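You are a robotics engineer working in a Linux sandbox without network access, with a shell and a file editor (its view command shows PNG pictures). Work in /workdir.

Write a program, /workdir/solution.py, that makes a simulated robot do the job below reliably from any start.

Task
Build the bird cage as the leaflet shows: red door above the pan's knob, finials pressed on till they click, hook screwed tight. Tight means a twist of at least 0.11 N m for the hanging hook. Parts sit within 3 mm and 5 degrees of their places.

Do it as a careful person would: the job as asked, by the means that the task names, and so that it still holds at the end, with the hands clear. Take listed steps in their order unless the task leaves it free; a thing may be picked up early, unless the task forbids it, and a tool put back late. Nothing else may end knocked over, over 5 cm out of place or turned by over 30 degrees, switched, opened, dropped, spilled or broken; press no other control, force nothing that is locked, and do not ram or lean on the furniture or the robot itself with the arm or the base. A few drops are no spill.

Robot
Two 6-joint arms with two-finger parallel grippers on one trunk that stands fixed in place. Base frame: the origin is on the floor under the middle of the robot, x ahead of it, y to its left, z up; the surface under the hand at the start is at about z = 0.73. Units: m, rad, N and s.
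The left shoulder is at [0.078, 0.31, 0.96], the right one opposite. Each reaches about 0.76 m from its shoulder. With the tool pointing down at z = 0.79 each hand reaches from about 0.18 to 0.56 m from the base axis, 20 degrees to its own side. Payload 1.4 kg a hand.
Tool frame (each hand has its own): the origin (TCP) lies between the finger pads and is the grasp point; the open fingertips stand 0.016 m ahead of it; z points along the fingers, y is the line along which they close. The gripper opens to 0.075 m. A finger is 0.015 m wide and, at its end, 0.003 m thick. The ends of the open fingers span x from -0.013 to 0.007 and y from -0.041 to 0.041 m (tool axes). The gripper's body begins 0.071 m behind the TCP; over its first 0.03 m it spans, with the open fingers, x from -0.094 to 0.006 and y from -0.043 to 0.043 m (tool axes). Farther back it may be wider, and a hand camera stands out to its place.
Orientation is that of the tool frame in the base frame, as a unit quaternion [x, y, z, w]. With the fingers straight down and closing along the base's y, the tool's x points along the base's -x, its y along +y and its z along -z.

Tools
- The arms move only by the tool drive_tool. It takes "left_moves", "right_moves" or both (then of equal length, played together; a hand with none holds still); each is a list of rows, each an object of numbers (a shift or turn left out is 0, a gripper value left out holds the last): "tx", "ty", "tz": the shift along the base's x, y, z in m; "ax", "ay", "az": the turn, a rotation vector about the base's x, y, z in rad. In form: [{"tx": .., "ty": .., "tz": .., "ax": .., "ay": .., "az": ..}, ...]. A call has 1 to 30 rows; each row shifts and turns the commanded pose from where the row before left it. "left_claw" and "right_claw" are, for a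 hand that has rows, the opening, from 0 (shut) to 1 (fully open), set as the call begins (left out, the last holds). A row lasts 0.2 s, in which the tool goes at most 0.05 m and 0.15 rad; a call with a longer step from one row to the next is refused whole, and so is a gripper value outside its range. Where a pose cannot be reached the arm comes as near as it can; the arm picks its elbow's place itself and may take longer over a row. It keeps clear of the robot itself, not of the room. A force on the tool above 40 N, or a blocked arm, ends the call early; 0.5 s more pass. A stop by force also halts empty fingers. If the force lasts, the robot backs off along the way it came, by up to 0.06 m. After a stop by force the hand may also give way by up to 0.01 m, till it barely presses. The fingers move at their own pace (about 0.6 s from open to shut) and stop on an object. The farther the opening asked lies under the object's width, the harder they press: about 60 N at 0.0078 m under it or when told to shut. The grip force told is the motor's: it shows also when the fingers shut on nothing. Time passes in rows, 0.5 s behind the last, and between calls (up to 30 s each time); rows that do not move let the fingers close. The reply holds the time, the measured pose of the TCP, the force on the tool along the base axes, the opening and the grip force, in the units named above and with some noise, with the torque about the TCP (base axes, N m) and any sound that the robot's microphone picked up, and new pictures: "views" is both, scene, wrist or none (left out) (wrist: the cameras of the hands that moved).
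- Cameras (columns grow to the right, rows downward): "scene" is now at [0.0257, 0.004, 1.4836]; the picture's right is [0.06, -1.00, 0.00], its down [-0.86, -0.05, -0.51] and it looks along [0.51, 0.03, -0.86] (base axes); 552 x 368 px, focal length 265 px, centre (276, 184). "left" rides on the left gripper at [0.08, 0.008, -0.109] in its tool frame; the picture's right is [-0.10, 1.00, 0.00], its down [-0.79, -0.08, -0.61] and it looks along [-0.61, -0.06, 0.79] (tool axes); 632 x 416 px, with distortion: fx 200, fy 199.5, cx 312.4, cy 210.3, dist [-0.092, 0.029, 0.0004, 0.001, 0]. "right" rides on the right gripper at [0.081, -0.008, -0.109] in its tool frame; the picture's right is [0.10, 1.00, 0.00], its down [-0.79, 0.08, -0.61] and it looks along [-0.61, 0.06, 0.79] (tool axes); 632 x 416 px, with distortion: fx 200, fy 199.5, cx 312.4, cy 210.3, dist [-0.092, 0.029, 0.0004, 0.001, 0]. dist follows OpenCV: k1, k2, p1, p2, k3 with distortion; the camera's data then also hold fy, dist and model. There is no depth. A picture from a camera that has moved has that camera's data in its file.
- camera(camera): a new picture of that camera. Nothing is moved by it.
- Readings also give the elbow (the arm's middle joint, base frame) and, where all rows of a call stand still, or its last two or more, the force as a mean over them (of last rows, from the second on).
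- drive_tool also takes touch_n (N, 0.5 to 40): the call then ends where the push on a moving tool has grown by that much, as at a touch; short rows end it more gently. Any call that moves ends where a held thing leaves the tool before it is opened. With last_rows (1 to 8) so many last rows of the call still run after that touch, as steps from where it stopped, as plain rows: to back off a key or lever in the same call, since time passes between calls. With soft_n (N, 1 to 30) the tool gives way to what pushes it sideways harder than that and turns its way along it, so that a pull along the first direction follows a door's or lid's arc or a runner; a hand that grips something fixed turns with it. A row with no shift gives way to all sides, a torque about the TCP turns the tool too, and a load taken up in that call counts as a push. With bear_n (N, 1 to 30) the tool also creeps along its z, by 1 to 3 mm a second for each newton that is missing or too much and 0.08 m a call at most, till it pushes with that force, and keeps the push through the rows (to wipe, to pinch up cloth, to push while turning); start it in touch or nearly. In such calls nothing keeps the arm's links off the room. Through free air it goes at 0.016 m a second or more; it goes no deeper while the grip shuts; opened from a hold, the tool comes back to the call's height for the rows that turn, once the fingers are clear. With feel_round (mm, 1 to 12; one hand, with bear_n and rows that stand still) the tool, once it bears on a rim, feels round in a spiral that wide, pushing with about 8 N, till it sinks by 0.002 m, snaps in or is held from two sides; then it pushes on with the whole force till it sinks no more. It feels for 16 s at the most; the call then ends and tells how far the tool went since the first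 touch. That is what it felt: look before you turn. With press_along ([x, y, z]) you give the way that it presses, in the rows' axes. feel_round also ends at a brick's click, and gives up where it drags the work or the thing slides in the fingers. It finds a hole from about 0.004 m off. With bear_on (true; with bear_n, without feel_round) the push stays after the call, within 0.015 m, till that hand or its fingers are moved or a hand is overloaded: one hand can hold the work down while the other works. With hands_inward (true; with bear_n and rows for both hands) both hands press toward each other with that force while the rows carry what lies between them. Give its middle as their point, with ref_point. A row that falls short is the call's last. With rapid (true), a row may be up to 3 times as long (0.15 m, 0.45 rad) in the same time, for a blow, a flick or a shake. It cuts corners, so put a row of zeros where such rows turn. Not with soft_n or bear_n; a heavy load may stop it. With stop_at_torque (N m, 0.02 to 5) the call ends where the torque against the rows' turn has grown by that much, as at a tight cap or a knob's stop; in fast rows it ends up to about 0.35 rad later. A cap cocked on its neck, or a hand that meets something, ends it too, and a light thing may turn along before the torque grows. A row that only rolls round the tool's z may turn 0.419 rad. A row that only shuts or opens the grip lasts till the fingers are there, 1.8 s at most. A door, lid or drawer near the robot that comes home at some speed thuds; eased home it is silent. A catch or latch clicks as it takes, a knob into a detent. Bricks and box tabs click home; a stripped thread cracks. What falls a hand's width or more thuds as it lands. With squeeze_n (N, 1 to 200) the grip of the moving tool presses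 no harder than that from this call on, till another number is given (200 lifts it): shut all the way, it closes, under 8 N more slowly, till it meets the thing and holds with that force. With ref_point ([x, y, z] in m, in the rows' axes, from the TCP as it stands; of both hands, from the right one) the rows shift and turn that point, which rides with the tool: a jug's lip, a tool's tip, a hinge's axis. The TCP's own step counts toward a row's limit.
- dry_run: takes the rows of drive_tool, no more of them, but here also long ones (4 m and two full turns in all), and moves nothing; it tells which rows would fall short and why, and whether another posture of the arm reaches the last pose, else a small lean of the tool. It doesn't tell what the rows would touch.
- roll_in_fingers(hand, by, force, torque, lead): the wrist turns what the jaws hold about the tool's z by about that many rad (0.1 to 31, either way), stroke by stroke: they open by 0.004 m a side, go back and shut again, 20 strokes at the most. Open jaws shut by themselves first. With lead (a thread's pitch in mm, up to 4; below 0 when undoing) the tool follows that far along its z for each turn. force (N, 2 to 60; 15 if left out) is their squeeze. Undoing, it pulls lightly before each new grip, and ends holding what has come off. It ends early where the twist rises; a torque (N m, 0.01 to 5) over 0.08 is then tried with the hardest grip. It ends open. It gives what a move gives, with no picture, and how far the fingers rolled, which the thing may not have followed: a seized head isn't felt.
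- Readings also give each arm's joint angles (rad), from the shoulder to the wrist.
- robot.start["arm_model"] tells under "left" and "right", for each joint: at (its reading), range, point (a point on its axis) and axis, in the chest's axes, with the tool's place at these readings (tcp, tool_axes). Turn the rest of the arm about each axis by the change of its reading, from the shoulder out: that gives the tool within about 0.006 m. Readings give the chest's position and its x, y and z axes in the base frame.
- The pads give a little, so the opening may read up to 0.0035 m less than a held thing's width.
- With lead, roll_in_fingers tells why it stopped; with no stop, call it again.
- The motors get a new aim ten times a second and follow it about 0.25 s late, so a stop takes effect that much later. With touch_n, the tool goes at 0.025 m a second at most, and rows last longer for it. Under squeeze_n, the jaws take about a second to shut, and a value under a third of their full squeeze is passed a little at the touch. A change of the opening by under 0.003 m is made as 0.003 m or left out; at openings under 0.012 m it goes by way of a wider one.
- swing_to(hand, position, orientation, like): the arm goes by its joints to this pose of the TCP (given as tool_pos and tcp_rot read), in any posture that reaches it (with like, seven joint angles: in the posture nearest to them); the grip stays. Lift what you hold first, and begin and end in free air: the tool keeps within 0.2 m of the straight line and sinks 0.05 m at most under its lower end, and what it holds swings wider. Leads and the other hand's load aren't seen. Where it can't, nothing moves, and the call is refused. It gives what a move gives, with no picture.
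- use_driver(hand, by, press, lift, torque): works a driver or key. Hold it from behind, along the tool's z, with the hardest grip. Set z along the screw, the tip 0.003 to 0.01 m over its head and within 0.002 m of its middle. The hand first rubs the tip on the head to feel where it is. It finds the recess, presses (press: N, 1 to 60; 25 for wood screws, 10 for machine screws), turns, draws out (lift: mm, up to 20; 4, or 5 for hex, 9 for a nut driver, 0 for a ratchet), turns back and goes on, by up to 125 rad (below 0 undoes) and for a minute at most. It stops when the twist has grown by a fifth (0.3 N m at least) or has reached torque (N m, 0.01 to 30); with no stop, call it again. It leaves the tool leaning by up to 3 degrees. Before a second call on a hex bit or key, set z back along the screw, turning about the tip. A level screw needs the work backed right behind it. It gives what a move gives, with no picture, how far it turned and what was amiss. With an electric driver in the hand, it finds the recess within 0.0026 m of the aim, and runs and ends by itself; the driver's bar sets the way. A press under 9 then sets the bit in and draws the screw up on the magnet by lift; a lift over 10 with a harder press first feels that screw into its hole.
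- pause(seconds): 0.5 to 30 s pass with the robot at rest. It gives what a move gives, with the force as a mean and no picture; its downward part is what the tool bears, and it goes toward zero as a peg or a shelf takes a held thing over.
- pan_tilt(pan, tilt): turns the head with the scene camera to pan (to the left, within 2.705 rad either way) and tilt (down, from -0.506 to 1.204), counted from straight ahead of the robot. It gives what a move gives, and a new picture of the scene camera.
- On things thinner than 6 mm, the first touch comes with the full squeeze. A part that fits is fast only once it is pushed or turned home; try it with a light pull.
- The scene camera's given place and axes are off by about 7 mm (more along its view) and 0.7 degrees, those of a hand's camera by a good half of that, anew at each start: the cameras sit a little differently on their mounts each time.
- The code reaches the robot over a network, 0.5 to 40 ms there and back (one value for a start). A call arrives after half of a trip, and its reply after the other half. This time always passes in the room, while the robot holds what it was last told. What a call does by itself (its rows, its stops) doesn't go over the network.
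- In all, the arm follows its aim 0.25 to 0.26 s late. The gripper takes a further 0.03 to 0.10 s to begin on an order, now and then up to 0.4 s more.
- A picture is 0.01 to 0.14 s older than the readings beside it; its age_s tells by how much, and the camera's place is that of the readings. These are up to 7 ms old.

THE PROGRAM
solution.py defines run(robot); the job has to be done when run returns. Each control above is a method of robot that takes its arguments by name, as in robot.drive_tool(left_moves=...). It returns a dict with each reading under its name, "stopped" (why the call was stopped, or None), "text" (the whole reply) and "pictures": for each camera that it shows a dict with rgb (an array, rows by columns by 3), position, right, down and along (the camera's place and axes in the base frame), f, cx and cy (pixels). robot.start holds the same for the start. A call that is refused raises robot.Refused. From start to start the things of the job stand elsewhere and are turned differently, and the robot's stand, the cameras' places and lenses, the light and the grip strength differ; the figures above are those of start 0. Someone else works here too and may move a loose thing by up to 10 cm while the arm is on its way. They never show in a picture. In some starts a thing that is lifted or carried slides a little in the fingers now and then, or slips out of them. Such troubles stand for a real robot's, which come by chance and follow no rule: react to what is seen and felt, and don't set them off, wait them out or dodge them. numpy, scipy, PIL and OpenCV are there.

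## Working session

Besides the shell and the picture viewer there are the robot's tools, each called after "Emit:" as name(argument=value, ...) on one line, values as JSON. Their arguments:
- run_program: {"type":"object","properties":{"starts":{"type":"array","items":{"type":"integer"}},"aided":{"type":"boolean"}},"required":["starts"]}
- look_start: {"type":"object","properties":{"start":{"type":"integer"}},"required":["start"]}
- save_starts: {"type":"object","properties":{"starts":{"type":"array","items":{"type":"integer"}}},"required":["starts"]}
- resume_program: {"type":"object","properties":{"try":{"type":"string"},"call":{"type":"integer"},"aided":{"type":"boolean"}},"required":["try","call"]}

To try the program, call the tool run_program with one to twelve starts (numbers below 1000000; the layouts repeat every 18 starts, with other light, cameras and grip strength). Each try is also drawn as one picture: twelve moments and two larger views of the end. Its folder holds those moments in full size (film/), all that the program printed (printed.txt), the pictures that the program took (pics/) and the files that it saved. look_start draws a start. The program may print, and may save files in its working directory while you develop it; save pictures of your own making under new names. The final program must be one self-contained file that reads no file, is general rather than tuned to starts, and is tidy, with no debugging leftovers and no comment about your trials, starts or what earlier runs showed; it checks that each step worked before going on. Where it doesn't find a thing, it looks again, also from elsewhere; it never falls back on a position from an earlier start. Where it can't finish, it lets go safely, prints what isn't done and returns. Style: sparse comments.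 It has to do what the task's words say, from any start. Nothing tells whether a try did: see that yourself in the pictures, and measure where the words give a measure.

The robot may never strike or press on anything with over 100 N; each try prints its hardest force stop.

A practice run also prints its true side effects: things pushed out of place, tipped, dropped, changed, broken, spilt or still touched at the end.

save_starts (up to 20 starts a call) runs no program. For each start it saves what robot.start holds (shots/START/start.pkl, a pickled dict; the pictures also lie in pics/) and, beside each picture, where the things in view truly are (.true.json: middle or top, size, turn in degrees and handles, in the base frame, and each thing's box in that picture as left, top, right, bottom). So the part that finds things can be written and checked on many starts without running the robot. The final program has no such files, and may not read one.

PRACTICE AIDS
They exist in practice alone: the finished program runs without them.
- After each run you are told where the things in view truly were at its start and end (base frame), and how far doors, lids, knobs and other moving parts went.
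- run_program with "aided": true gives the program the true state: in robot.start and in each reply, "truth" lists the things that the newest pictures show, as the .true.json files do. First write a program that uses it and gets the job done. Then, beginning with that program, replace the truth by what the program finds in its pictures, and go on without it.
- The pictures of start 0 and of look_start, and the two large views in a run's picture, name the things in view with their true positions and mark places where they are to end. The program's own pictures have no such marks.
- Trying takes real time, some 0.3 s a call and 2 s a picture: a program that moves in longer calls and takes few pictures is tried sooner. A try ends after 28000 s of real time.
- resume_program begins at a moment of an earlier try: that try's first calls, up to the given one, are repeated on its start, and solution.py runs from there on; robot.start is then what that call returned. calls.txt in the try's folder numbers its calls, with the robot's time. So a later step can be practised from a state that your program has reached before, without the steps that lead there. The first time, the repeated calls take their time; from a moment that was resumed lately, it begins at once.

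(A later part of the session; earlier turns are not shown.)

```bash
cd /workdir && cat src/c_view.py src/d_arm.py src/e_world.py
```

```text
# ---------------------------------------------------------------- pictures

# log(R/G), log(G/B), log brightness against the table: means, then spreads
COLOURS = {
    WOOD: (0.62, 0.36, -0.35, 0.16, 0.16, 0.60),
    CANE: (0.12, 0.66, 0.30, 0.09, 0.20, 0.60),
    BRASS: (0.20, 1.15, 0.00, 0.12, 0.50, 0.60),
    IVORY: (0.01, 0.10, 0.55, 0.05, 0.08, 0.35),
    CHINA: (-0.01, -0.03, 0.35, 0.05, 0.08, 0.40),
    STEEL: (-0.07, -0.08, 0.15, 0.06, 0.08, 0.55),
    SLATE: (0.02, 0.02, -0.60, 0.07, 0.08, 0.50),
    BLACK: (-0.02, -0.05, -1.00, 0.08, 0.10, 0.45),
    RED: (1.30, 0.05, -0.45, 0.40, 0.25, 0.50),
    BLUE: (-0.15, -0.45, -0.40, 0.15, 0.25, 0.45),
    BEECH: (0.14, 0.28, 0.00, 0.06, 0.08, 0.55),
}
COLOUR_TABLE = np.array([(0, 0, 0, 9, 9, 9)] + [COLOURS[s] for s in sorted(COLOURS)], np.float32)


class Picture:
    def __init__(self, camera, data):
        self.camera = camera
        self.f = np.array([data['f'], data.get('fy', data['f'])], float)
        self.c = np.array([data['cx'], data['cy']]) - 0.5
        self.dist = np.asarray(data.get('dist', np.zeros(5)), float)
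        axes = np.c_[data['right'], data['down'], data['along']]
        self.read = pose(Rotation.from_matrix(axes).as_matrix(), data['position'])
        rgb = data['rgb'].astype(np.float32)
        self.size = np.array(rgb.shape[1::-1])
        self.rgb = rgb / self.table_grey(rgb)

    @staticmethod
    def table_grey(rgb):
        px = cv2.blur(rgb, (5, 5))[::4, ::4].reshape(-1, 3) + 1
        tone = np.log(px[:, :2] / px[:, 1:])
        lit = (px.mean(1) > 60) & (px.max(1) < 235)
        centre = np.zeros(2)
        for reach in (0.25, 0.12, 0.08):
            grey = lit & (np.abs(tone - centre).max(1) < reach)
            if grey.sum() < 50:
                return np.full(3, 110, np.float32)
            centre = np.median(tone[grey], 0)
        return (np.exp([centre[0], 0, -centre[1]]) * np.median(px[grey, 1])).astype(np.float32)

    def bend(self, xy):
        k1, k2, p1, p2, k3 = self.dist
        x, y = xy[..., 0], xy[..., 1]
        r2 = x * x + y * y
        g = 1 + r2 * (k1 + r2 * (k2 + r2 * k3))
        return np.stack([x * g + 2 * p1 * x * y + p2 * (r2 + 2 * x * x),
                         y * g + p1 * (r2 + 2 * y * y) + 2 * p2 * x * y], -1) * self.f + self.c

    def project(self, P):
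        return self.bend(np.clip(P[..., :2] / np.maximum(P[..., 2:], 1e-4), -3, 3))

    def inside(self, uv, margin=2):
        return ((uv >= margin) & (uv <= self.size - 1 - margin)).all(-1)

    def sample(self, uv, image=None):
        image = self.rgb if image is None else image
        flat = uv.reshape(-1, 2).astype(np.float32)
        n = len(flat)
        grid = np.zeros((n // 1024 + 1, 1024, 2), np.float32)
        grid.reshape(-1, 2)[:n] = flat
        out = cv2.remap(image, grid, None, cv2.INTER_LINEAR, borderMode=cv2.BORDER_REPLICATE)
        return out.reshape((-1,) + image.shape[2:])[:n].reshape(uv.shape[:-1] + image.shape[2:])


def tones(rgb):
    c = np.log(np.maximum(rgb, 0) + 0.04)
    return np.stack([c[..., 0] - c[..., 1], c[..., 1] - c[..., 2], np.log(np.maximum(rgb.mean(-1), 0) + 0.04)], -1)


def likeness(tone, stuff):
    """0 to 1: how well a colour suits a material."""
    t = COLOUR_TABLE[stuff]
    d2 = (((tone - t[..., :3]) / t[..., 3:]) ** 2).sum(-1)
    return 1 / (1 + (d2 / 7) ** 2)


def cast(xy, bodies):
    """First hit of each ray (x, y, 1) on bodies [(mesh, pose in the camera)]: depth, body, material, normal."""
    n = len(xy)
    depth, body, stuff, normal = np.full(n, 9.0), np.full(n, -1), np.zeros(n, int), np.zeros((n, 3))
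    rays = np.c_[xy, np.ones(n)]
    for k, (mesh, M) in enumerate(bodies):
        c = apply(M, mesh.corners)
        if c[:, 2].max() < 0.005:
            continue
        near = np.arange(n)
        if c[:, 2].min() > 0.005:
            c = c[:, :2] / c[:, 2:]
            near = np.flatnonzero(((xy >= c.min(0)) & (xy <= c.max(0))).all(1))
        if not len(near):
            continue
        N = mesh.normals @ M[:3, :3].T
        Q = apply(M, mesh.quads)
        d = (N * Q[:, 0]).sum(1)
        front = np.flatnonzero(d < 0)
        if not len(front):
            continue
        walls = np.cross(np.roll(Q[front], -1, 1), Q[front]).transpose(1, 2, 0).astype(np.float32)
        for part in np.array_split(near, len(near) * len(front) // 400000 + 1):
            r = rays[part].astype(np.float32)
            hit = r @ walls[0] >= 0
            for w in walls[1:]:
                hit &= r @ w >= 0
            i, f = np.nonzero(hit)
            i, f = part[i], front[f]
            t = d[f] / np.minimum((rays[i] * N[f]).sum(1), -1e-9)
            order = np.argsort(-t)
            order = order[t[order] < depth[i[order]]]
            i, f = i[order], f[order]
            depth[i], body[i], stuff[i], normal[i] = t[order], k, mesh.stuff[f], N[f]
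    return depth, body, stuff, normal


class Outline:
    """Points along the visible edges of some bodies, and what the picture shows across each."""

    def __init__(self, pic, bodies, wanted, spacing=3.0):
        found = [self.sample_edges(pic, k, *bodies[k], spacing) for k in wanted]
        body, edge, along, P, D = (np.concatenate(a) for a in zip(*found))
        xy = P[:, :2] / P[:, 2:]
        tangent = unit(D[:, :2] - xy * D[:, 2:])
        across = tangent[:, ::-1] * (1, -1) / pic.f[0]
        n = len(P)
        steps = (-0.15, 0.15, -1.8, 1.8)
        depth, owner, stuff, normal = (a.reshape((4, n) + a.shape[1:]) for a in
                                       cast(np.concatenate([xy + s * across for s in steps]), bodies))
        slack = 0.0004 + 0.008 * P[:, 2]
        own = (np.abs(depth[:2] - P[:, 2]) < slack) & (owner[:2] == body)
        shown = own.any(0) & (depth[:2].min(0) > P[:, 2] - slack)
        crease = (normal[0] * normal[1]).sum(1) < 0.8
        self.step = (stuff[0] != stuff[1])
        real = self.step | crease | (np.abs(depth[0] - depth[1]) > 0.004)
        alone = (stuff[0] == stuff[2]) & (stuff[1] == stuff[3])
        for a, b in ((0, 2), (1, 3)):
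            alone &= self.step | ((normal[a] * normal[b]).sum(1) > 0.8)
        keep = shown & real & alone
        self.pic, self.step, self.usable = pic, self.step[keep], keep[keep]
        self.body, self.edge, self.along, self.P = body[keep], edge[keep], along[keep], P[keep]
        self.stuff = stuff[:2, keep]
        xy, tangent = xy[keep], tangent[keep]
        self.uv = pic.bend(xy)
        self.tangent = unit(pic.bend(xy + 1e-4 * tangent) - self.uv)
        self.normal = self.tangent[:, ::-1] * (1, -1)
        # pixels across the edge per metre that the point moves in the camera's frame
        g = np.stack([((pic.project(self.P + 1e-5 * e) - self.uv) * self.normal).sum(1) for e in np.eye(3)], 1) / 1e-5
        self.gain = np.c_[g, np.cross(self.P, g)]

    @staticmethod
    def sample_edges(pic, k, mesh, M, spacing):
        eye = inv(M)[:3, 3]
        facing = ((eye - mesh.edges[:, :1]) * mesh.normals[mesh.sides]).sum(2) > 0
        index = np.flatnonzero(np.where(mesh.sharp, facing.any(1), facing[:, 0] != facing[:, 1]))
        E = apply(M, mesh.edges[index])
        far = np.linalg.norm(E, axis=2)
        angle = np.linalg.norm(E[:, 0] / far[:, :1] - E[:, 1] / far[:, 1:], axis=1)
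        count = np.floor(angle * pic.f[0] / spacing + (index * 0.618) % 1).astype(int)
        row = np.repeat(np.arange(len(index)), count)
        s = (np.arange(len(row)) - np.repeat(np.cumsum(count) - count, count) + 0.5) / count[row]
        t = s * far[row, 0] / (s * far[row, 0] + (1 - s) * far[row, 1])
        D = E[row, 1] - E[row, 0]
        P = E[row, 0] + t[:, None] * D
        ok = (P[:, 2] > 0.015) & pic.inside(pic.project(P), 4)
        return np.full(ok.sum(), k), index[row][ok], t[ok], P[ok], D[ok]

    def scan(self, reach, keep=5):
        """Colour steps within reach pixels of each point: their offsets and how well they suit the model."""
        s = np.arange(-2 * int(reach + 4), 2 * int(reach + 4) + 1) / 2
        line = self.uv[:, None] + s[:, None] * self.normal[:, None]
        colour = sum(self.pic.sample(line + t * self.tangent[:, None]) for t in (-1.2, 0, 1.2)) / 3
        slope = gaussian_filter1d(colour, 1.5, axis=1, order=1) * 2
        grey = slope.mean(2)
        power = np.sqrt(grey ** 2 + 4 * ((slope - grey[..., None]) ** 2).mean(2))
        mid, left, right = power[:, 5:-5], power[:, 4:-6], power[:, 6:-4]
        tone = tones(gaussian_filter1d(colour, 1.0, axis=1))
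        before, after = tone[:, 1:-9], tone[:, 9:-1]
        a, b = self.stuff[0][:, None], self.stuff[1][:, None]
        fit = likeness(before, a) * likeness(after, b)
        for side, other, stuff, beyond in ((before, after, a, b), (after, before, b, a)):
            fit *= np.where(beyond == ANY, 1 - 0.8 * np.minimum(likeness(other, stuff) / likeness(side, stuff), 1), 1)
        contrast = mid / (colour[:, 5:-5].mean(2) + 0.25)
        score = fit * contrast ** 2 / (contrast ** 2 + 0.035 ** 2) * ((mid > left) & (mid >= right))
        score *= self.pic.inside(line[:, 5:-5]) & self.usable[:, None]
        offset = s[5:-5] + 0.25 * (right - left) / np.maximum(2 * mid - left - right, 1e-6)
        best = np.argsort(-score, 1)[:, :keep]
        self.score = np.take_along_axis(score, best, 1)
        self.offset = np.where(self.score > 0, np.take_along_axis(offset, best, 1), 99)

    def pull(self, moved, sigma):
        """Soft matches for points that have moved by so many pixels: target offsets and weights."""
        sigma = np.broadcast_to(sigma, moved.shape)[:, None]
        w = self.score * np.exp(-0.5 * ((self.offset - moved[:, None]) / sigma) ** 2)
        total = w.sum(1)
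        return (w * self.offset).sum(1) / np.maximum(total, 1e-9), total / (total + 0.15)

    def merit(self, moved, sigma):
        w = self.score * np.exp(-0.5 * ((self.offset - moved[..., None]) / sigma) ** 2)
        return np.log1p(w.max(-1) / 0.15)

    def agree(self, moved):
        w = self.score * np.exp(-0.5 * ((self.offset - moved[:, None]) / 1.0) ** 2)
        return np.minimum(w.max(1) / 0.4, 1)

    def settle(self, A, z, sigmas, noise=2.0):
        """Robust fit of whitened unknowns z, which move the points by A z pixels."""
        for sigma in sigmas:
            target, w = self.pull(A @ z, sigma)
            w = w / (noise * max(sigma, 1)) ** 2
            z = np.linalg.solve((A.T * w) @ A + np.eye(len(z)), (A.T * w) @ target)
        return z

    def search(self, A, tries=4000):
        """Like settle, but from the best of many guesses drawn from the prior."""
        pick = np.random.default_rng(0).permutation(len(A))[:400]
        _, size, modes = np.linalg.svd(A[pick], full_matrices=False)
        spread = size / np.sqrt(len(pick))
        modes = modes[:max(1, min(8, (spread > 0.7).sum()))]
        sigma = float(np.clip(spread[0] / 5, 1.2, 3.5))
        grid = np.arange(-70, 71, dtype=float)
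        table = self.merit(grid[:, None] + np.zeros(len(A)), sigma).T[pick].astype(np.float32)
        rng, B = np.random.default_rng(1), A[pick] @ modes.T
        Z = rng.normal(size=(tries, len(modes))) * 1.2
        Z[0] = 0
        for jitter in (0.35, 0.15, 0):
            cell = np.clip(np.rint(Z @ B.T).astype(int) + 70, 0, 140)
            value = table[np.arange(len(pick)), cell].sum(1) * 0.15 - 0.5 * (Z ** 2).sum(1)
            Z = Z[np.argsort(-value)[:60]]
            if jitter:
                Z = np.r_[Z, np.repeat(Z, 25, 0) + rng.normal(size=(25 * len(Z), len(modes))) * jitter]
        starts = [np.zeros(A.shape[1])] + [z @ modes for z in Z[:1]] + [z @ modes for z in Z[5::12]]
        ends = [self.settle(A, z, (sigma, sigma, 2, 1.5, 1.2)) for z in starts]
        weight = 0.15 * len(pick) / len(A)
        return max(ends, key=lambda z: self.merit(A @ z, 1.2).sum() * weight - 0.5 * z @ z)


# ---------------------------------------------------------------- arm kinematics

UPPER, FORE, WRIST, CRANK = 0.264, 0.2523, 0.0739, 0.24
WRIST_TO_TCP = np.array([0.0445, 0.0, 0.166])
JOINT_LOW = np.array([-1.7, -1.5, 0.37, -1.536, -1.4, -2.059])
JOINT_HIGH = np.array([1.7, 2.0, 2.85, 1.536, 1.4, 2.059])
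STIFFNESS = np.array([70.0, 70.0, 70.0, 11.0, 10.0, 9.0])


class Chain:
    """Joints: azimuth, shoulder, elbow, wrist pitch, wrist yaw, roll. Works on stacks of poses."""

    def __init__(self, start, side):
        points = np.array(start['arm_model'][side]['point'])
        self.foot = np.r_[points[0, :2], points[1, 2]] + start['chest position']
        self.sign = 1 if side == 'right' else -1

    def joints(self, reading):
        q, s = np.array(reading), self.sign
        return np.array([s * q[0], q[1], q[3], q[4], s * (np.pi / 2 - q[5]), s * q[6]])

    def frames(self, q):
        """Tool poses, and a point on each joint's axis with that axis."""
        a, shoulder, elbow, pitch, yaw, roll = np.moveaxis(np.asarray(q, float)[..., None], -2, 0)
        out = np.concatenate([np.cos(a), np.sin(a), 0 * a], -1)
        left = np.cross(UP, out)

        def lean(angle):
            return out * np.sin(angle) + UP * np.cos(angle)

        S = self.foot + 0.02 * out
        E = S + UPPER * lean(shoulder)
        P = E + FORE * lean(shoulder + elbow - CRANK)
        ahead, pivot = lean(shoulder + elbow + pitch), lean(shoulder + elbow + pitch + np.pi / 2)
        W = P + WRIST * ahead
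        z = ahead * np.cos(yaw) + left * np.sin(yaw)
        x = pivot * np.cos(roll) + np.cross(z, pivot) * np.sin(roll)
        T = np.zeros(z.shape[:-1] + (4, 4))
        T[..., :3, :3] = np.stack([x, np.cross(z, x), z], -1)
        T[..., :3, 3] = W + T[..., :3, :3] @ WRIST_TO_TCP
        T[..., 3, 3] = 1
        points = np.stack([self.foot + 0 * S, S, E, P, W, W], -2)
        return T, points, np.stack([UP + 0 * S, left, left, left, -pivot, z], -2)

    def tool(self, q):
        return self.frames(q)[0]

    def solve(self, T):
        """Joint angles for tool poses; NaN beyond the arm's length."""
        x, z = T[..., :3, 0], T[..., :3, 2]
        W = T[..., :3, 3] - T[..., :3, :3] @ WRIST_TO_TCP - self.foot
        a = np.arctan2(W[..., 1], W[..., 0])
        out = np.stack([np.cos(a), np.sin(a), 0 * a], -1)
        lean = np.arctan2((z * out).sum(-1), z[..., 2]) % (2 * np.pi)
        yaw = np.arcsin(np.clip((z * np.cross(UP, out)).sum(-1), -1, 1))
        pivot = out * np.cos(lean)[..., None] - UP * np.sin(lean)[..., None]
        roll = np.arctan2((np.cross(pivot, x) * z).sum(-1), (pivot * x).sum(-1))
        r, h = (W * out).sum(-1) - 0.02 - WRIST * np.sin(lean), W[..., 2] - WRIST * np.cos(lean)
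        c = (r * r + h * h - UPPER ** 2 - FORE ** 2) / (2 * UPPER * FORE)
        bend = np.where(np.abs(c) <= 1, np.arccos(np.clip(c, -1, 1)), np.nan)
        shoulder = np.arctan2(r, h) - np.arctan2(FORE * np.sin(bend), UPPER + FORE * np.cos(bend))
        return np.stack([a, shoulder, bend + CRANK, lean - shoulder - bend - CRANK, yaw, roll], -1)

    def jacobian(self, q):
        """Twist of the tool, in its own frame, per radian of each joint."""
        T, points, axes = self.frames(q)
        return np.r_[T[:3, :3].T @ np.cross(axes, T[:3, 3] - points).T, T[:3, :3].T @ axes.T]

    def torques(self, q, force, point=(0, 0, 0), moment=(0, 0, 0)):
        """Joint torques that make a point of the tool push with this force (base axes)."""
        T, points, axes = self.frames(q)
        return ((np.cross(apply(T, point)[..., None, :] - points, force) + moment) * axes).sum(-1)

    def gravity(self, q, load):
        """Rough torque on each joint from the links and from a load (kg) at the tool."""
        T, points, axes = self.frames(q)
        centres = np.array([points[1:3].mean(0), points[2:4].mean(0), points[3], apply(T, (-0.035, 0, -0.11)), T[:3, 3]])
        weights = np.outer([1.5, 1.0, 0.5, 0.9, load], -9.8 * UP)
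        borne = np.array([1, 2, 3, 5, 5]) >= np.arange(6)[:, None]
        return ((np.cross(centres - points[:, None], weights) * axes[:, None]).sum(2) * borne).sum(1)


def joint_room(q):
    """How far joint angles are from their limits (rad); -1 where there is no solution."""
    stretch = 0.43 * (q[..., 2] - CRANK) ** 2 - 0.005
    return np.nan_to_num(np.minimum(np.minimum(q - JOINT_LOW, JOINT_HIGH - q).min(-1), stretch), nan=-1.0)


# ---------------------------------------------------------------- what is known about the scene

TABLE_Z = 0.73
ON_TABLE = spread(8, 8, 0.2, 0.1, 0.1, 4)


class Thing:
    """A pose relative to a parent; its uncertainty sits in the world's covariance."""

    def __init__(self, world, kind, parent, local, sd):
        self.world, self.kind, self.parent, self.local = world, kind, parent, local
        self.slots = world.enlist(self, sd)
        self.points, self.fit = 0, 0.0
        self.seated = self.astray = False
        self.home = None

    @property
    def pose(self):
        return self.local if self.parent is None else self.parent.pose @ self.local

    @property
    def in_hand(self):
        return isinstance(self.parent, Linkage)

    def jacobian(self):
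        J = np.zeros((6, len(self.world.cov))) if self.parent is None else adjoint(inv(self.local)) @ self.parent.jacobian()
        J[:, self.slots] += np.eye(6)
        return J

    def nudge(self, step):
        self.local = self.local @ twist(step)

    def rides_on(self, other):
        return self is other or (isinstance(self.parent, Thing) and self.parent.rides_on(other)) or self.parent is other


class Linkage:
    """Where a hand truly is: each joint has an unknown offset, gain, sag and a small wandering error."""

    WANDER = 0.003

    def __init__(self, world, start, side):
        self.world, self.side, self.chain = world, side, Chain(start, side)
        sag = (0, 0.002, 0.003, 0.01, 0.01, 0.01)
        self.slots = world.enlist(self, np.r_[np.full(6, 0.035), np.full(6, 0.012), sag, np.full(6, self.WANDER)])
        self.errors = np.zeros((4, 6))
        self.q, self.width = None, OPEN_WIDTH
        self.load = 0.0

    def read(self, reply):
        q = self.chain.joints(reply[self.side + '_joint angles'])
        T = self.chain.tool(q)
        J = T[:3, :3] @ self.chain.jacobian(q)[:3]
        q = q + J.T @ np.linalg.solve(J @ J.T + 0.02 * np.eye(3), reply[self.side + '_tool_pos'] - T[:3, 3])
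        if self.q is not None:
            kept = np.exp(-np.linalg.norm(q - self.q) / 1.2)
            wander, cov = self.slots[18:], self.world.cov
            self.errors[3] *= kept
            cov[wander] *= kept
            cov[:, wander] *= kept
            cov[wander, wander] += (1 - kept ** 2) * self.WANDER ** 2
        self.q, self.width = q, reply[self.side + '_gripper_width']

    def terms(self, q):
        return np.array([np.ones(6), q - (0, 0.4, 1.8, 0.4, 0, 0), self.chain.gravity(q, self.load), np.ones(6)])

    def true_joints(self, q):
        return q + (self.terms(q) * self.errors).sum(0)

    def bias(self, Q):
        """Quick estimate of the errors at many postures."""
        return self.true_joints(self.q) - self.q + (Q - self.q) * self.errors[1]

    def reach(self, T):
        """Readings at which the tool is about at these poses."""
        Q = self.chain.solve(T)
        return Q - self.bias(Q)

    def aim(self, T):
        q = self.reach(T)
        return q + self.chain.solve(T) - self.true_joints(q)

    @property
    def pose(self):
        return self.chain.tool(self.true_joints(self.q))

    def jacobian(self):
        J = np.zeros((6, len(self.world.cov)))
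        J[:, self.slots] = np.tile(self.chain.jacobian(self.true_joints(self.q)), 4) * self.terms(self.q).ravel()
        return J

    def nudge(self, step):
        self.errors += step.reshape(4, 6)

    def bodies(self):
        T, points, _ = self.chain.frames(self.true_joints(self.q))
        fingers = [(mesh, T @ shift(0, s * self.width / 2, 0)) for mesh, s in zip(FINGER_MESHES, SIGNS)]
        links = [(LINK_MESH, pose(Rotation.align_vectors([b - a], [UP])[0].as_matrix(), a)) for a, b in zip(points[1:3], points[2:4])]
        return fingers + [(PALM_MESH, T)] + links


class World:
    """One Kalman filter over the arms, the cameras and the things, fed by edges in the pictures."""

    def __init__(self, start):
        self.cov, self.nodes, self.things, self.fences = np.zeros((0, 0)), [], [], []
        self.table = Thing(self, None, None, shift(0, 0, TABLE_Z), spread(0, 0, 4, 0.1, 0.1, 0))
        self.head = Thing(self, None, None, EYE, np.zeros(6))
        self.cameras = {'scene': Thing(self, None, self.head, EYE, spread(5, 5, 8, 0.6, 0.6, 0.6))}
        self.arms = {side: Linkage(self, start, side) for side in ('left', 'right')}
        for side, arm in self.arms.items():
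            arm.read(start)
            mount = inv(arm.pose) @ Picture(side, start['pictures'][side]).read
            self.cameras[side] = Thing(self, None, arm, mount, spread(2.5, 2.5, 4.2, 0.4, 0.4, 0.4))

    def enlist(self, node, sd):
        n = len(self.cov)
        self.cov = np.pad(self.cov, (0, len(sd)))
        self.cov[n:, n:] = np.diag(np.square(sd))
        self.nodes.append(node)
        return np.arange(n, n + len(sd))

    def add(self, kind, parent, local, sd):
        self.things.append(Thing(self, kind, parent, local, sd))
        return self.things[-1]

    def of_kind(self, *kinds):
        return [t for t in self.things if t.kind in kinds]

    def nudge(self, step):
        for node in self.nodes:
            node.nudge(step[node.slots])

    def relative(self, thing, other):
        """Pose of a thing in another's frame, and its Jacobian as a twist in the thing's own frame."""
        M = inv(other.pose) @ thing.pose
        return M, thing.jacobian() - adjoint(inv(M)) @ other.jacobian()

    def attach(self, thing, parent):
        thing.local, J = self.relative(thing, parent)
        thing.parent = parent
        self.cov[thing.slots] = J @ self.cov
        self.cov[:, thing.slots] = self.cov @ J.T

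    def reframe(self, thing, change):
        """Gives a thing a new frame, such as one turned round, without changing what is known."""
        A = adjoint(inv(change))
        thing.local = thing.local @ change
        self.cov[thing.slots] = A @ self.cov[thing.slots]
        self.cov[:, thing.slots] = self.cov[:, thing.slots] @ A.T

    def put(self, thing, parent, local, sd):
        thing.parent, thing.local = parent, local
        self.cov[thing.slots] = self.cov[:, thing.slots] = 0
        self.shake(thing, sd)

    def shake(self, thing, sd, about=EYE):
        root = adjoint(about) * sd
        self.cov[np.ix_(thing.slots, thing.slots)] += root @ root.T

    def measure(self, H, residual, sd):
        K = self.cov @ H.T @ np.linalg.inv(H @ self.cov @ H.T + np.diag(np.square(sd)))
        self.nudge(K @ residual)
        self.cov -= K @ H @ self.cov

    def tie(self, thing, other, wanted, sd, about=EYE):
        """Takes as known, within sd at the frame 'about' on the thing, that it has this pose in the other's frame."""
        M, J = self.relative(thing, other)
        self.measure(adjoint(inv(about)) @ J, untwist(inv(M @ about) @ wanted @ about), sd)

    def doubt(self, thing, other, about=EYE):
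        H = adjoint(inv(about)) @ self.relative(thing, other)[1]
        return np.sqrt(np.maximum(np.diag(H @ self.cov @ H.T), 0))

    def camera_pose(self, pic):
        if pic.camera == 'scene':
            self.head.local = pic.read
        return self.cameras[pic.camera].pose

    def bodies(self, pic):
        """Everything that may show in a picture: the things, then the fingers beside the camera, then the rest."""
        arms = sorted(self.arms.values(), key=lambda arm: arm.side != pic.camera)
        view = inv(self.camera_pose(pic))
        found = [(t.kind.mesh, t.pose) for t in self.things] + arms[0].bodies() + arms[1].bodies()
        return [(mesh, view @ M) for mesh, M in found]

    def outline(self, pic, spacing, only=None):
        """Edge points, and for each body the Jacobian of its twist in the camera's frame."""
        camera, n = self.cameras[pic.camera], len(self.things)
        nodes = self.things + ([] if pic.camera == 'scene' else [camera.parent] * 2)
        wanted = range(len(nodes)) if only is None else [self.things.index(t) for t in only]
        outline = Outline(pic, self.bodies(pic), wanted, spacing)
        outline.usable = (outline.body < n) | outline.step
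        shown, outline.slot = np.unique(outline.body, return_inverse=True)
        outline.nodes = [nodes[k] for k in shown]
        view, moved = inv(camera.pose), camera.jacobian()
        outline.frames = [view @ node.pose for node in outline.nodes]
        outline.H = np.array([adjoint(M) @ node.jacobian() - moved for node, M in zip(outline.nodes, outline.frames)])
        return outline

    def match(self, pic, done, spacing, search):
        """One round of fitting. 'done' is the correction made so far from this picture; the new total is returned."""
        o = self.outline(pic, spacing)
        if len(o.uv) < 20:
            return done, None
        H = o.H.reshape(-1, len(self.cov))
        S = H @ self.cov @ H.T
        for k, M in enumerate(o.frames):
            flaw = adjoint(M) * spread(0.25, 0.25, 0.25, 0.1, 0.1, 0.1)
            S[6 * k:6 * k + 6, 6 * k:6 * k + 6] += flaw @ flaw.T
        root = np.linalg.cholesky(S + 1e-12 * np.eye(len(S)))
        A = np.zeros((len(o.uv), len(S)))
        for k in range(len(o.nodes)):
            A[o.slot == k] = o.gain[o.slot == k] @ root[6 * k:6 * k + 6]
        z = np.linalg.solve(root, H @ done)
        reach = np.percentile(np.linalg.norm(A, axis=1), 90)
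        o.scan(np.clip(3 * reach + 3, 6, 60) if search else 6)
        o.offset += (A @ z)[:, None]
        if search and reach > 1.5:
            z = o.search(A, 1000 if reach < 5 else 5000)
        else:
            z = o.settle(A, z, (2.5, 2, 1.5, 1.2, 1))
        gain = self.cov @ np.linalg.solve(root, H).T
        self.nudge(gain @ z - done)
        weight = o.pull(A @ z, 1.0)[1]
        o.information, o.state_gain = (A.T * weight / 2.0 ** 2) @ A, gain
        o.agreement = o.agree(A @ z)
        return gain @ z, o

    def see(self, pic, watch=()):
        """Updates all poses from a picture. Watched things may have been knocked or may have slipped."""
        done, o = self.match(pic, np.zeros(len(self.cov)), 6, True)
        for thing in watch:
            done = self.follow(pic, thing, done)
        for _ in range(4):
            before = done
            done, o = self.match(pic, done, 3.5, False)
            if o is None or np.abs((o.gain * (o.H @ (done - before))[o.slot]).sum(1)).max() < 2:
                break
        for thing in self.things:
            thing.points, thing.fit = 0, 0.0
        if o is None:
            return
        eye = np.eye(len(o.information))
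        self.cov -= o.state_gain @ (eye - np.linalg.inv(eye + o.information)) @ o.state_gain.T
        self.cov = (self.cov + self.cov.T) / 2
        for k, node in enumerate(o.nodes):
            if isinstance(node, Thing):
                node.points, node.fit = (o.slot == k).sum(), o.agreement[o.slot == k].mean()

    def follow(self, pic, thing, done):
        """Tests whether a thing sits markedly better a little way off, and if so moves it there."""
        if thing.in_hand:
            about, sd = pose(None, inv(thing.local)[:3, 3]), spread(2.5, 2.5, 3, 4, 4, 4)
        else:
            about, sd = EYE, spread(6, 6, 1, 0.7, 0.7, 4)
        o = self.outline(pic, 4, [t for t in self.things if t.rides_on(thing)])
        if len(o.uv) < 25:
            return done
        root = adjoint(about) * sd
        A = o.gain @ adjoint(inv(self.camera_pose(pic)) @ thing.pose) @ root
        o.scan(np.clip(3 * np.linalg.norm(A, axis=1).max(), 6, 40))
        z = o.search(A, 1500)
        still, moved = o.agree(0 * A[:, 0]).mean(), o.agree(A @ z).mean()
        if moved > still + 0.08 + 0.8 / np.sqrt(len(A)):
            self.shake(thing, sd, about)
            thing.nudge(root @ z)
            done = done.copy()
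            done[thing.slots] += root @ z
        return done
```

```bash
cd /workdir && cat src/f_find.py src/g_plan.py src/h_hand.py
```

```text
# ---------------------------------------------------------------- finding things on the table

class Pattern:
    """Coloured points on a thing and on what it holds, and points around it where its main colour must end."""

    def __init__(self, members):
        self.members = members
        self.kind = kind = members[0][0]
        rng = np.random.default_rng(0)
        corners = np.concatenate([apply(M, k.mesh.corners) for k, M in self.members])
        low, high = corners.min(0), corners.max(0)
        points, stuffs = [], []
        for azimuth in range(45, 360, 90):
            eye = pose(rz(azimuth) @ rx(170 if kind is RACK else 155)) @ shift(0, 0, -1)
            seen = apply(inv(eye), corners)
            seen = seen[:, :2] / seen[:, 2:]
            xy = rng.uniform(seen.min(0), seen.max(0), (1500, 2))
            depth, _, stuff, _ = cast(xy, [(k.mesh, inv(eye) @ M) for k, M in self.members])
            points.append(apply(eye, np.c_[xy, np.ones(len(xy))] * depth[:, None]))
            stuffs.append(stuff)
        points, stuffs = np.concatenate(points), np.concatenate(stuffs)
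        if kind in (CUP, RACK):
            stuffs[points[:, 2] < high[2] - (0.0005 if kind is CUP else 0.012)] = ANY
        present = [s for s in np.unique(stuffs) if s not in (ANY, SLATE) and (stuffs == s).sum() > 8]
        share = np.sqrt([(stuffs == s).sum() for s in present])
        pick = np.concatenate([rng.choice(np.flatnonzero(stuffs == s), int(n)) for s, n in zip(present, 100 * share / share.sum())])
        main = present[share.argmax()]
        own = points[stuffs == main]
        around = np.c_[rng.uniform(low[:2] - 0.03, high[:2] + 0.03, (2000, 2)), np.zeros(2000)]
        gap = cdist(around[:, :2], own[:1500, :2]).min(1)
        around = around[(gap > 0.008) & (gap < (0.04 if kind is RACK else 0.02))][:50]
        around[:, 2] = np.percentile(own[:, 2], 80)
        order = rng.permutation(len(pick) + len(around))
        self.points = np.r_[points[pick], around][order]
        self.stuff = np.r_[stuffs[pick], np.full(len(around), main)][order]
        self.outside = order >= len(pick)
        self.size = np.linalg.norm(high[:2] - low[:2]) / 2


class Finder:
    def __init__(self, world, pic):
        self.world, self.pic = world, pic
        self.view = inv(world.camera_pose(pic))
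        self.ground = world.table.pose
        scale = pic.f[0] / (1.15 * (world.camera_pose(pic)[2, 3] - TABLE_Z))
        tone = tones(cv2.GaussianBlur(pic.rgb, (0, 0), 0.7))
        light, chroma = np.ascontiguousarray(tone[..., 2]), tone[..., 0] + 1j * tone[..., 1]

        def bump(size):
            side = min(2 * int(size * scale / 2) + 3, 61)
            return cv2.morphologyEx(light, cv2.MORPH_TOPHAT, cv2.getStructuringElement(cv2.MORPH_ELLIPSE, (side, side)))

        grey = np.clip(2 - np.abs(chroma) / 0.15, 0, 1)
        self.maps = np.zeros((len(COLOUR_TABLE),) + light.shape, np.float32)
        for stuff in (WOOD, CANE, BRASS, BEECH):
            pure = complex(*COLOURS[stuff][:2])
            self.maps[stuff] = np.clip(np.abs(chroma) / abs(pure) / 0.4 - 0.3, 0, 1) * np.exp(-(np.angle(chroma / pure) / 0.45) ** 4)
        self.maps[CHINA] = grey * np.clip(bump(0.014) / 0.25 - 0.15, 0, 1)
        self.maps[IVORY] = grey * np.clip(bump(0.035) / 0.4 - 0.4, 0, 1)
        self.maps[STEEL] = grey * np.clip((-tone[..., 0] - tone[..., 1]) / 0.08, 0, 1)
        self.maps[:, [0, -1]] = self.maps[:, :, [0, -1]] = 0

    def hidden(self, bodies):
        mask = np.zeros(self.maps.shape[1:], np.uint8)
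        for mesh, M in bodies:
            quads = apply(self.view @ M, mesh.quads)
            for quad in np.rint(self.pic.project(quads[quads[..., 2].min(1) > 0.01])).astype(np.int32):
                cv2.fillConvexPoly(mask, quad, 1)
        return cv2.dilate(mask, np.ones((3, 3))) > 0

    def colour_score(self, pattern, places, count, maps):
        M = self.view @ self.ground
        P, stuff, outside = pattern.points[:count].astype(np.float32), pattern.stuff[:count], pattern.outside[:count]
        label = np.where(outside, -1, stuff)
        groups = (label[:, None] == np.unique(label)).astype(np.float32)
        scores = []
        for part in np.array_split(places.astype(np.float32), len(places) // 8000 + 1):
            c, s = np.cos(np.radians(part[:, 2:])), np.sin(np.radians(part[:, 2:]))
            Q = np.stack([part[:, :1] + c * P[:, 0] - s * P[:, 1], part[:, 1:2] + s * P[:, 0] + c * P[:, 1], P[:, 2] + 0 * c], -1)
            uv = np.clip(np.rint(self.pic.project(apply(M, Q))), 0, self.pic.size - 1).astype(int)
            value = np.where(outside, 1 - self.maps[stuff, uv[..., 1], uv[..., 0]], maps[stuff, uv[..., 1], uv[..., 0]])
            scores.append(np.exp(np.log(value @ (groups / groups.sum(0)) + 0.03) @ groups.mean(0)))
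        return np.concatenate(scores)

    def candidates(self, pattern, low, high, others, keep=10):
        """Best places by colour, within a rectangle and clear of the other things."""
        bodies = [(t.kind.mesh, t.pose) for t in others] + [b for arm in self.world.arms.values() for b in arm.bodies()]
        fine = np.where(self.hidden(bodies), np.minimum(self.maps, 0.15), self.maps)
        coarse = np.array([cv2.blur(cv2.dilate(m, np.ones((3, 3))), (3, 3)) for m in fine])
        step = np.clip(pattern.size / 7, 0.003, 0.011)
        grid = np.stack(np.meshgrid(np.arange(low[0], high[0], step), np.arange(low[1], high[1], step), [0]), -1).reshape(-1, 3)
        grid = grid[self.pic.inside(self.pic.project(apply(self.view @ self.ground, grid)))]
        for thing in others:
            local = apply(inv(thing.pose) @ self.ground, grid)[:, :2]
            grid = grid[~((local > thing.kind.low[:2] - 0.008) & (local < thing.kind.high[:2] + 0.008)).all(1)]
        if not len(grid):
            return []
        turns = pattern.kind.turns
        places = np.concatenate([grid + (0, 0, yaw) for yaw in (np.arange(0, 360 / turns, 10) if turns else [0])])
        places = places[np.argsort(-self.colour_score(pattern, places, 30, coarse))[:8000]]
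        rng, jitter = np.random.default_rng(0), np.array([step, step, 10 * (turns > 0)]) / 2
        for scale, count, maps in ((1, 800, coarse), (0.6, 400, fine), (0.3, 400, fine)):
            places = places[np.argsort(-self.colour_score(pattern, places, None, maps))]
            cells = np.unique(np.floor(places / (jitter * 2 + 1e-9)), axis=0, return_index=True)[1]
            places = places[np.sort(cells)[:count]]
            places = np.r_[places, np.repeat(places, 6, 0) + rng.normal(size=(6 * len(places), 3)) * jitter * scale]
        scores, found = self.colour_score(pattern, places, None, fine), []
        while len(found) < keep and scores.max() > 0.3:
            k = scores.argmax()
            found.append((scores[k], self.ground @ pose(rz(places[k, 2]), np.r_[places[k, :2], 0])))
            scores[(np.linalg.norm(places[:, :2] - places[k, :2], axis=1) < 0.015) & (np.abs(wrap(places[:, 2] - places[k, 2])) < 12)] = 0
        return found

    def edge_score(self, members, X, sd=spread(4, 4, 0.5, 0.2, 0.2, 3)):
        """Share of the edges that are found, after settling the pose on them."""
        share = 0.0
        for scale in (1, 0.4):
            o = Outline(self.pic, [(k.mesh, self.view @ X @ M) for k, M in members], range(len(members)), 2)
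            if len(o.uv) < 12:
                return 0.0, X
            A = o.gain @ adjoint(self.view @ X) * sd * scale
            o.scan(np.clip(3 * np.linalg.norm(A, axis=1).max(), 4, 30))
            z = o.search(A, 600)
            share, X = o.agree(A @ z).mean(), X @ twist(z * sd * scale)
        return share, X

    def find(self, pattern, low, high, others):
        """Score and pose of the likeliest place."""
        found = [(0.0, None, 0, 0)]
        for colour, X in self.candidates(pattern, low, high, others):
            edges, X = self.edge_score(pattern.members, X)
            found.append(((colour + edges) / 2, X, colour, edges))
        return max(found, key=lambda f: f[0])


# ---------------------------------------------------------------- keeping clear

FAR = 0.04
JOINT_SPAN = np.array([0.5, 0.45, 0.4, 0.25, 0.2, 0.12])
TRUNK = Kind('trunk', box(0, 1, 0, 1, 0, 1, ANY), [(-300, 150, -450, 450, 0, 925), (-100, 80, -60, 60, 900, 1600)], 1)


def link_balls(points):
    """Balls along the upper arm, forearm and wrist; points as Chain.frames gives them."""
    S, E, P, W = (points[..., k, :] for k in (1, 2, 3, 4))
    centres = [S + t * (E - S) for t in (0.1, 0.4, 0.7, 1)] + [E + t * (P - E) for t in (0.25, 0.5, 0.75, 1)] + [W]
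    return np.stack(centres, -2), np.array([0.06, 0.06, 0.06, 0.06, 0.055, 0.05, 0.05, 0.05, 0.047])


def load_points(world, arm):
    """Points on whatever a hand carries, in the tool frame."""
    loads = [apply(inv(arm.pose) @ t.pose, t.kind.points) for t in world.things if t.rides_on(arm)]
    return np.concatenate(loads + [np.zeros((0, 3))])


class Space:
    """Clearance of one arm from the things, the fences around them, the trunk and the other arm."""

    def __init__(self, world, arm, width, skip=(), load=None, alone=False):
        self.arm, self.floor = arm, world.table.pose[2, 3]
        self.obstacles = [(t.kind, inv(t.pose)) for t in world.things if t not in skip and not t.rides_on(arm)]
        self.obstacles += [(kind, EYE) for kind in world.fences + [TRUNK]]
        load = load_points(world, arm) if load is None else load
        self.balls = np.r_[hand_balls(width), np.c_[load, np.zeros(len(load))]]
        self.other = None
        if not alone:
            other = next(a for a in world.arms.values() if a is not arm)
            self.avoid(other, other.q, other.width)

    def avoid(self, other, q, width):
        T, points, _ = other.chain.frames(other.true_joints(q))
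        hand, (links, radii) = hand_balls(width), link_balls(points)
        self.other = np.r_[apply(T, hand[:, :3]), links], np.r_[hand[:, 3], radii]

    def clearance(self, Q):
        Q = np.atleast_2d(Q)
        T, points, _ = self.arm.chain.frames(Q + self.arm.bias(Q))
        links, link_radii = link_balls(points)
        P = np.concatenate([self.balls[:, :3] @ T[:, :3, :3].transpose(0, 2, 1) + T[:, None, :3, 3], links[:, 3:]], 1)
        radius = np.tile(np.r_[self.balls[:, 3], link_radii[3:]], len(Q))
        P = P.reshape(-1, 3)
        gap = np.minimum(P[:, 2] - radius - self.floor, FAR)
        for kind, M in self.obstacles:
            local = apply(M, P)
            near = np.flatnonzero(np.maximum(kind.low - local, local - kind.high).max(1) < gap + radius)
            gap[near] = np.minimum(gap[near], kind.distance(local[near]) - radius[near])
        if self.other is not None:
            centres, radii = self.other
            low, high = (centres - radii[:, None]).min(0), (centres + radii[:, None]).max(0)
            near = np.flatnonzero(np.maximum(low - P, P - high).max(1) < gap + radius)
            for part in np.array_split(near, len(near) // 4000 + 1):
                gap[part] = np.minimum(gap[part], (cdist(P[part], centres) - radii).min(1) - radius[part])
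        return gap.reshape(len(Q), -1).min(1)

    def path(self, start, goal, margin=0.022):
        """Postures that lead from start to goal, by a roadmap whose edges are checked only when needed."""
        ends = np.array([start, goal])
        tight, widening = self.clearance(ends) - 0.002, 0.15

        def free(Q):
            away = np.linalg.norm((Q[:, None] - ends) * JOINT_SPAN, axis=2)
            return self.clearance(Q) >= np.minimum((tight + widening * away).min(1), margin)

        def edge_free(a, b):
            Q = np.linspace(a, b, 3 + int(np.linalg.norm((b - a) * JOINT_SPAN) / 0.012))
            return free(Q[2::4] if len(Q) > 8 else Q[1:2]).all() and free(Q).all()

        if edge_free(start, goal):
            return [goal]
        rng = np.random.default_rng(0)
        exits = [self.arm.reach(moved(T, d * unit(up * UP - back * T[:3, 2] * (1, 1, flat))))
                 for T in (self.arm.chain.tool(self.arm.true_joints(q)) for q in ends)
                 for d in (0.03, 0.06, 0.1) for up, back, flat in ((1, 0, 1), (1, 1, 1), (0, 1, 1), (0.01, 1, 0))]
        for count, size, widening in ((150, 0.6, 0.15), (200, 0.6, 0.03), (500, 1.0, 0.03), (1200, 1.6, 0)):
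            mix = np.clip(rng.uniform(-0.5, 1.5, (count, 1)), 0, 1)
            T = self.arm.chain.tool(start + mix * (goal - start))
            T[:, :3, 3] += size * rng.normal((-0.03, 0, 0.13), (0.07, 0.07, 0.1), (count, 3))
            T[:, :3, :3] = Rotation.from_rotvec(size * rng.normal(0, 0.3, (count, 3))).as_matrix() @ T[:, :3, :3]
            Q = np.r_[exits, np.clip(self.arm.chain.solve(T), JOINT_LOW + 0.1, JOINT_HIGH - 0.1)]
            Q = Q[joint_room(Q) > 0]
            Q = np.r_[ends, Q[free(Q)]]
            cost, checked = cdist(Q * JOINT_SPAN, Q * JOINT_SPAN) + 0.05, set()
            for _ in range(count // 3):
                total, before = dijkstra(cost, indices=0, return_predecessors=True)
                if not np.isfinite(total[1]):
                    break
                route = [1]
                while route[0]:
                    route.insert(0, before[route[0]])
                for a, b in zip(route, route[1:]):
                    if (a, b) not in checked and not edge_free(Q[a], Q[b]):
                        cost[a, b] = cost[b, a] = np.inf
                        break
                    checked.add((a, b))
                else:
                    return list(Q[route[1:]])
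        return None


class Floor:
    """Where the base can be slid to between the other things, on a grid of places and turns."""

    CELL = 0.002

    def __init__(self, world, base, front, ignored=()):
        free = np.ones((500, 500), np.uint8)
        obstacles = [(t.kind, t.pose) for t in world.things if not (t.rides_on(base) or t in ignored or t.in_hand)]
        for kind, M in obstacles + [(kind, EYE) for kind in world.fences]:
            for centre, half in zip(kind.centres, kind.halves):
                cv2.fillConvexPoly(free, cv2.convexHull(self.cells(apply(M, centre + half * list(product(SIGNS, repeat=3))))), 0)
        self.field = cv2.distanceTransform(free, cv2.DIST_L2, 5) * self.CELL
        points = np.concatenate([apply(inv(base.pose) @ t.pose, t.kind.points) for t in world.things if t.rides_on(base)])
        hull = cv2.convexHull(points[:, :2].astype(np.float32))[:, 0]
        rim = [np.linspace(a, b, 2 + int(np.linalg.norm(b - a) / 0.012)) for a, b in zip(hull, np.roll(hull, 1, 0))]
        self.rim, self.front, self.here = np.pad(np.concatenate(rim), ((0, 0), (0, 1))), front, base.pose

    def cells(self, P):
        return np.clip(np.rint((P[..., :2] + (0, 0.5)) / self.CELL), 0, 499).astype(np.int32)

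    def room(self, P):
        """Least distance of some points from the other things."""
        column, line = np.moveaxis(self.cells(P), -1, 0)
        return self.field[line, column].min(-1)

    def gap(self, B):
        overhang = self.front - 0.015 - apply(B, QUARTERS * BASE.high)[:, 0].min()
        return min(self.room(apply(B, self.rim)), -overhang)

    def explore(self):
        """Poses that the base can reach with some room around it, as (effort, node), the easiest first."""
        x, y, z = self.here[:3, 3]
        xs, ys = np.arange(37, 70) / 100, np.arange(-20, 26) / 100
        places = np.stack(np.meshgrid(xs, ys, [z], indexing='ij'), -1).reshape(-1, 1, 3)
        turns, gaps = np.arange(0, 360, 7.5), []
        for yaw in turns:
            nearest = places[:, 0, 0] + (QUARTERS * BASE.high @ rz(yaw).T)[:, 0].min()
            gaps.append(np.minimum(self.room(places + self.rim @ rz(yaw).T), nearest + 0.015 - self.front))
        self.nodes = np.array([(*place[0], yaw) for yaw in turns for place in places])
        self.gaps = np.concatenate(gaps)
        index = np.arange(len(self.nodes)).reshape(len(turns), len(xs), len(ys))
        start = index[round(yaw_of(self.here) / 7.5) % len(turns), np.abs(xs - x).argmin(), np.abs(ys - y).argmin()]
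        pairs = [(index, np.roll(index, 1, 0)), (index[:, 1:], index[:, :-1]), (index[..., 1:], index[..., :-1])]
        a, b = np.concatenate([np.reshape(pair, (2, -1)) for pair in pairs], 1)
        gap = np.minimum(self.gaps[a], self.gaps[b])
        keep = gap >= min(0.002, self.gaps[start])
        graph = coo_matrix((1 + (0.012 / np.maximum(gap[keep], 0.001)) ** 2, (a[keep], b[keep])), (index.size,) * 2)
        effort, self.before = dijkstra(graph, False, start, return_predecessors=True)
        return [(effort[k], k) for k in np.argsort(effort) if effort[k] < 3000 and self.gaps[k] > 0.012]

    def pose(self, node):
        return pose(rz(self.nodes[node, 3]), self.nodes[node, :3])

    def route(self, node):
        """Poses at short intervals along a straightened way to a node."""
        path = [node]
        while self.before[path[0]] >= 0:
            path.insert(0, self.before[path[0]])
        route = [self.here]
        while len(path) > 1 or len(route) == 1:
            for k in range(len(path) - 1, -1, -1):
                way = [between(route[-1], self.pose(path[k]), t) for t in np.linspace(0, 1, k + 3)[1:]]
                if k <= 1 or min(map(self.gap, way)) >= min(self.gaps[path[:k + 1]].min(), 0.014) - 0.002:
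                    break
            count = steps_between(route[-1], way[-1], 0.04, 0.27)
            route, path = route + [between(route[-1], way[-1], (i + 1) / count) for i in range(count)], path[k:]
        return route[1:]


# ---------------------------------------------------------------- moving a hand

ROW_KEYS = ('tx', 'ty', 'tz', 'ax', 'ay', 'az')
DEADBAND = np.array([2.6, 4.7, 3.8, 2.7, 4.0, 3.0]) * 1e-3


class Trouble(Exception):
    """A step has not worked."""


def row(shift=(0, 0, 0), turn=(0, 0, 0)):
    return dict(zip(ROW_KEYS, map(float, np.r_[shift, turn])))


def row_between(A, B):
    return row(B[:3, 3] - A[:3, 3], rotvec(B[:3, :3] @ A[:3, :3].T))


def steps_between(A, B, step, turn):
    return 1 + int(max(np.linalg.norm(B[:3, 3] - A[:3, 3]) / step, np.linalg.norm(rotvec(B[:3, :3] @ A[:3, :3].T)) / turn))


class Rig:
    """The robot and the world as it is known."""

    def __init__(self, robot):
        self.robot, self.world = robot, World(robot.start)
        self.reply, self.heard = robot.start, ''

    def call(self, name, **arguments):
        try:
            self.reply = getattr(self.robot, name)(**arguments)
        except self.robot.Refused as refusal:
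            raise Trouble(f'{name} was refused: {refusal}')
        self.heard += self.reply['text']
        for side, arm in self.world.arms.items():
            if side + '_joint angles' in self.reply:
                arm.read(self.reply)
        return self.reply

    def picture(self, camera):
        return Picture(camera, self.call('camera', camera=camera)['pictures'][camera])


class Hand:
    def __init__(self, rig, side):
        self.rig, self.side, self.world = rig, side, rig.world
        self.arm = self.world.arms[side]
        self.goal, self.lead, self.strain = self.arm.q.copy(), np.zeros(6), np.zeros(6)
        self.force, self.torque = np.zeros((2, 3))
        self.picture = self.held = self.choice = None
        self.grip_width = 0.0

    @property
    def pose(self):
        return self.arm.pose

    @property
    def aimed(self):
        return self.arm.chain.tool(self.arm.true_joints(self.goal))

    def drive(self, rows, width=None, **options):
        """Plays rows; True if they ran to their end."""
        if width is not None:
            options[self.side + '_claw'] = float(np.clip(width / OPEN_WIDTH, 0, 1))
        for k in range(0, len(rows), 30):
            reply = self.rig.call('drive_tool', **{self.side + '_moves': rows[k:k + 30]}, views='none', **options)
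            self.force, self.torque = (np.array(reply[self.side + key]) for key in ('_force', '_torque'))
            if self.held and self.arm.width < self.grip_width - 0.003:
                self.lose()
            if reply['stopped'] or 'out of reach' in reply['text']:
                return False
        return True

    def shut(self, squeeze=200):
        self.drive([row()], width=0, squeeze_n=squeeze)
        self.grip_width = self.arm.width

    def open(self, width):
        self.held, self.arm.load = None, 0.0
        self.drive([row()], width=width)

    def lose(self):
        thing, self.held, self.arm.load = self.held, None, 0.0
        self.goal, self.strain = self.arm.q.copy(), np.zeros(6)
        self.world.attach(thing, self.world.table)
        thing.astray = True
        raise Trouble(f'the {thing.kind.name} slipped out')

    def follow(self, Q, pauses=(), trust=1.0, push=None, **options):
        """Goes through postures, each a row apart. The command leads each joint by its friction.

        'trust' is the share of the remaining error that is put down to the arm and not to a touch.
        'push' are joint torques to build up on the way."""
        goal, lead, command, rows = self.goal, self.lead, self.goal + self.lead + self.strain, []
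        strain = np.zeros(6) if push is None else push / STIFFNESS
        Q = list(Q) + [Q[-1]] * int(np.abs(strain - self.strain).max() / 0.03 + 1 - len(Q))
        for k, (q, bent) in enumerate(zip(Q, np.linspace(self.strain, strain, len(Q) + 1)[1:])):
            goal, lead = q, np.clip(lead + 4 * (q - goal), -DEADBAND, DEADBAND)
            before, command = command, goal + lead + bent
            rows += [row_between(*self.arm.chain.tool([before, command]))] + [row()] * (k in pauses)
        done = self.drive(rows + [row()], **options)
        self.goal, self.lead, self.strain = goal + (trust if done else 1) * (self.arm.q - goal), lead, strain * done
        return done

    def go(self, goal, width=None, skip=()):
        """Travels to a posture along a clear path."""
        space = Space(self.world, self.arm, max(self.arm.width, width or 0), skip)
        corners = space.path(self.arm.q, goal) if joint_room(goal) > 0 else None
        if corners is None:
            raise Trouble(f'no clear way for the {self.side} hand')
        Q, pauses = [], []
        for a, b in zip([self.goal] + corners, corners):
            fine = self.arm.chain.tool(np.linspace(a, b, 9))
            count = max(np.abs(b - a).max() / 0.16, np.linalg.norm(np.diff(fine[:, :3, 3], axis=0), axis=1).max() * 8 / 0.036,
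                        max(np.linalg.norm(rotvec(A[:3, :3].T @ B[:3, :3])) for A, B in zip(fine, fine[1:])) * 8 / 0.12)
            Q += list(np.linspace(a, b, int(count) + 2)[1:])
            pauses.append(len(Q) - 1)
        if not self.follow(Q, pauses, width=width):
            raise Trouble(f'the {self.side} hand was stopped on its way')

    def travel(self, T, **options):
        self.go(self.arm.aim(T), **options)

    def line(self, *goals, step=0.015, turn=0.08, force=None, point=(0, 0, 0), moment=(0, 0, 0), **options):
        """Moves the tool on straight lines through some poses, and ends pushing with a force at a point of it."""
        Q = []
        for A, B in zip((self.aimed,) + goals, goals):
            count = steps_between(A, B, step, min(turn, 10 * step))
            Q += [self.arm.aim(between(A, B, (k + 1) / count)) for k in range(count)]
        if joint_room(np.array(Q)).min() < -0.005:
            raise Trouble(f'out of reach for the {self.side} hand')
        if force is None:
            return self.follow(Q, trust=0.4, **options)
        return self.follow(Q, trust=0, push=self.arm.chain.torques(Q[-1], force, point, moment), **options)

    def look(self, *watch):
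        self.picture = self.rig.picture(self.side)
        self.world.see(self.picture, watch)
```

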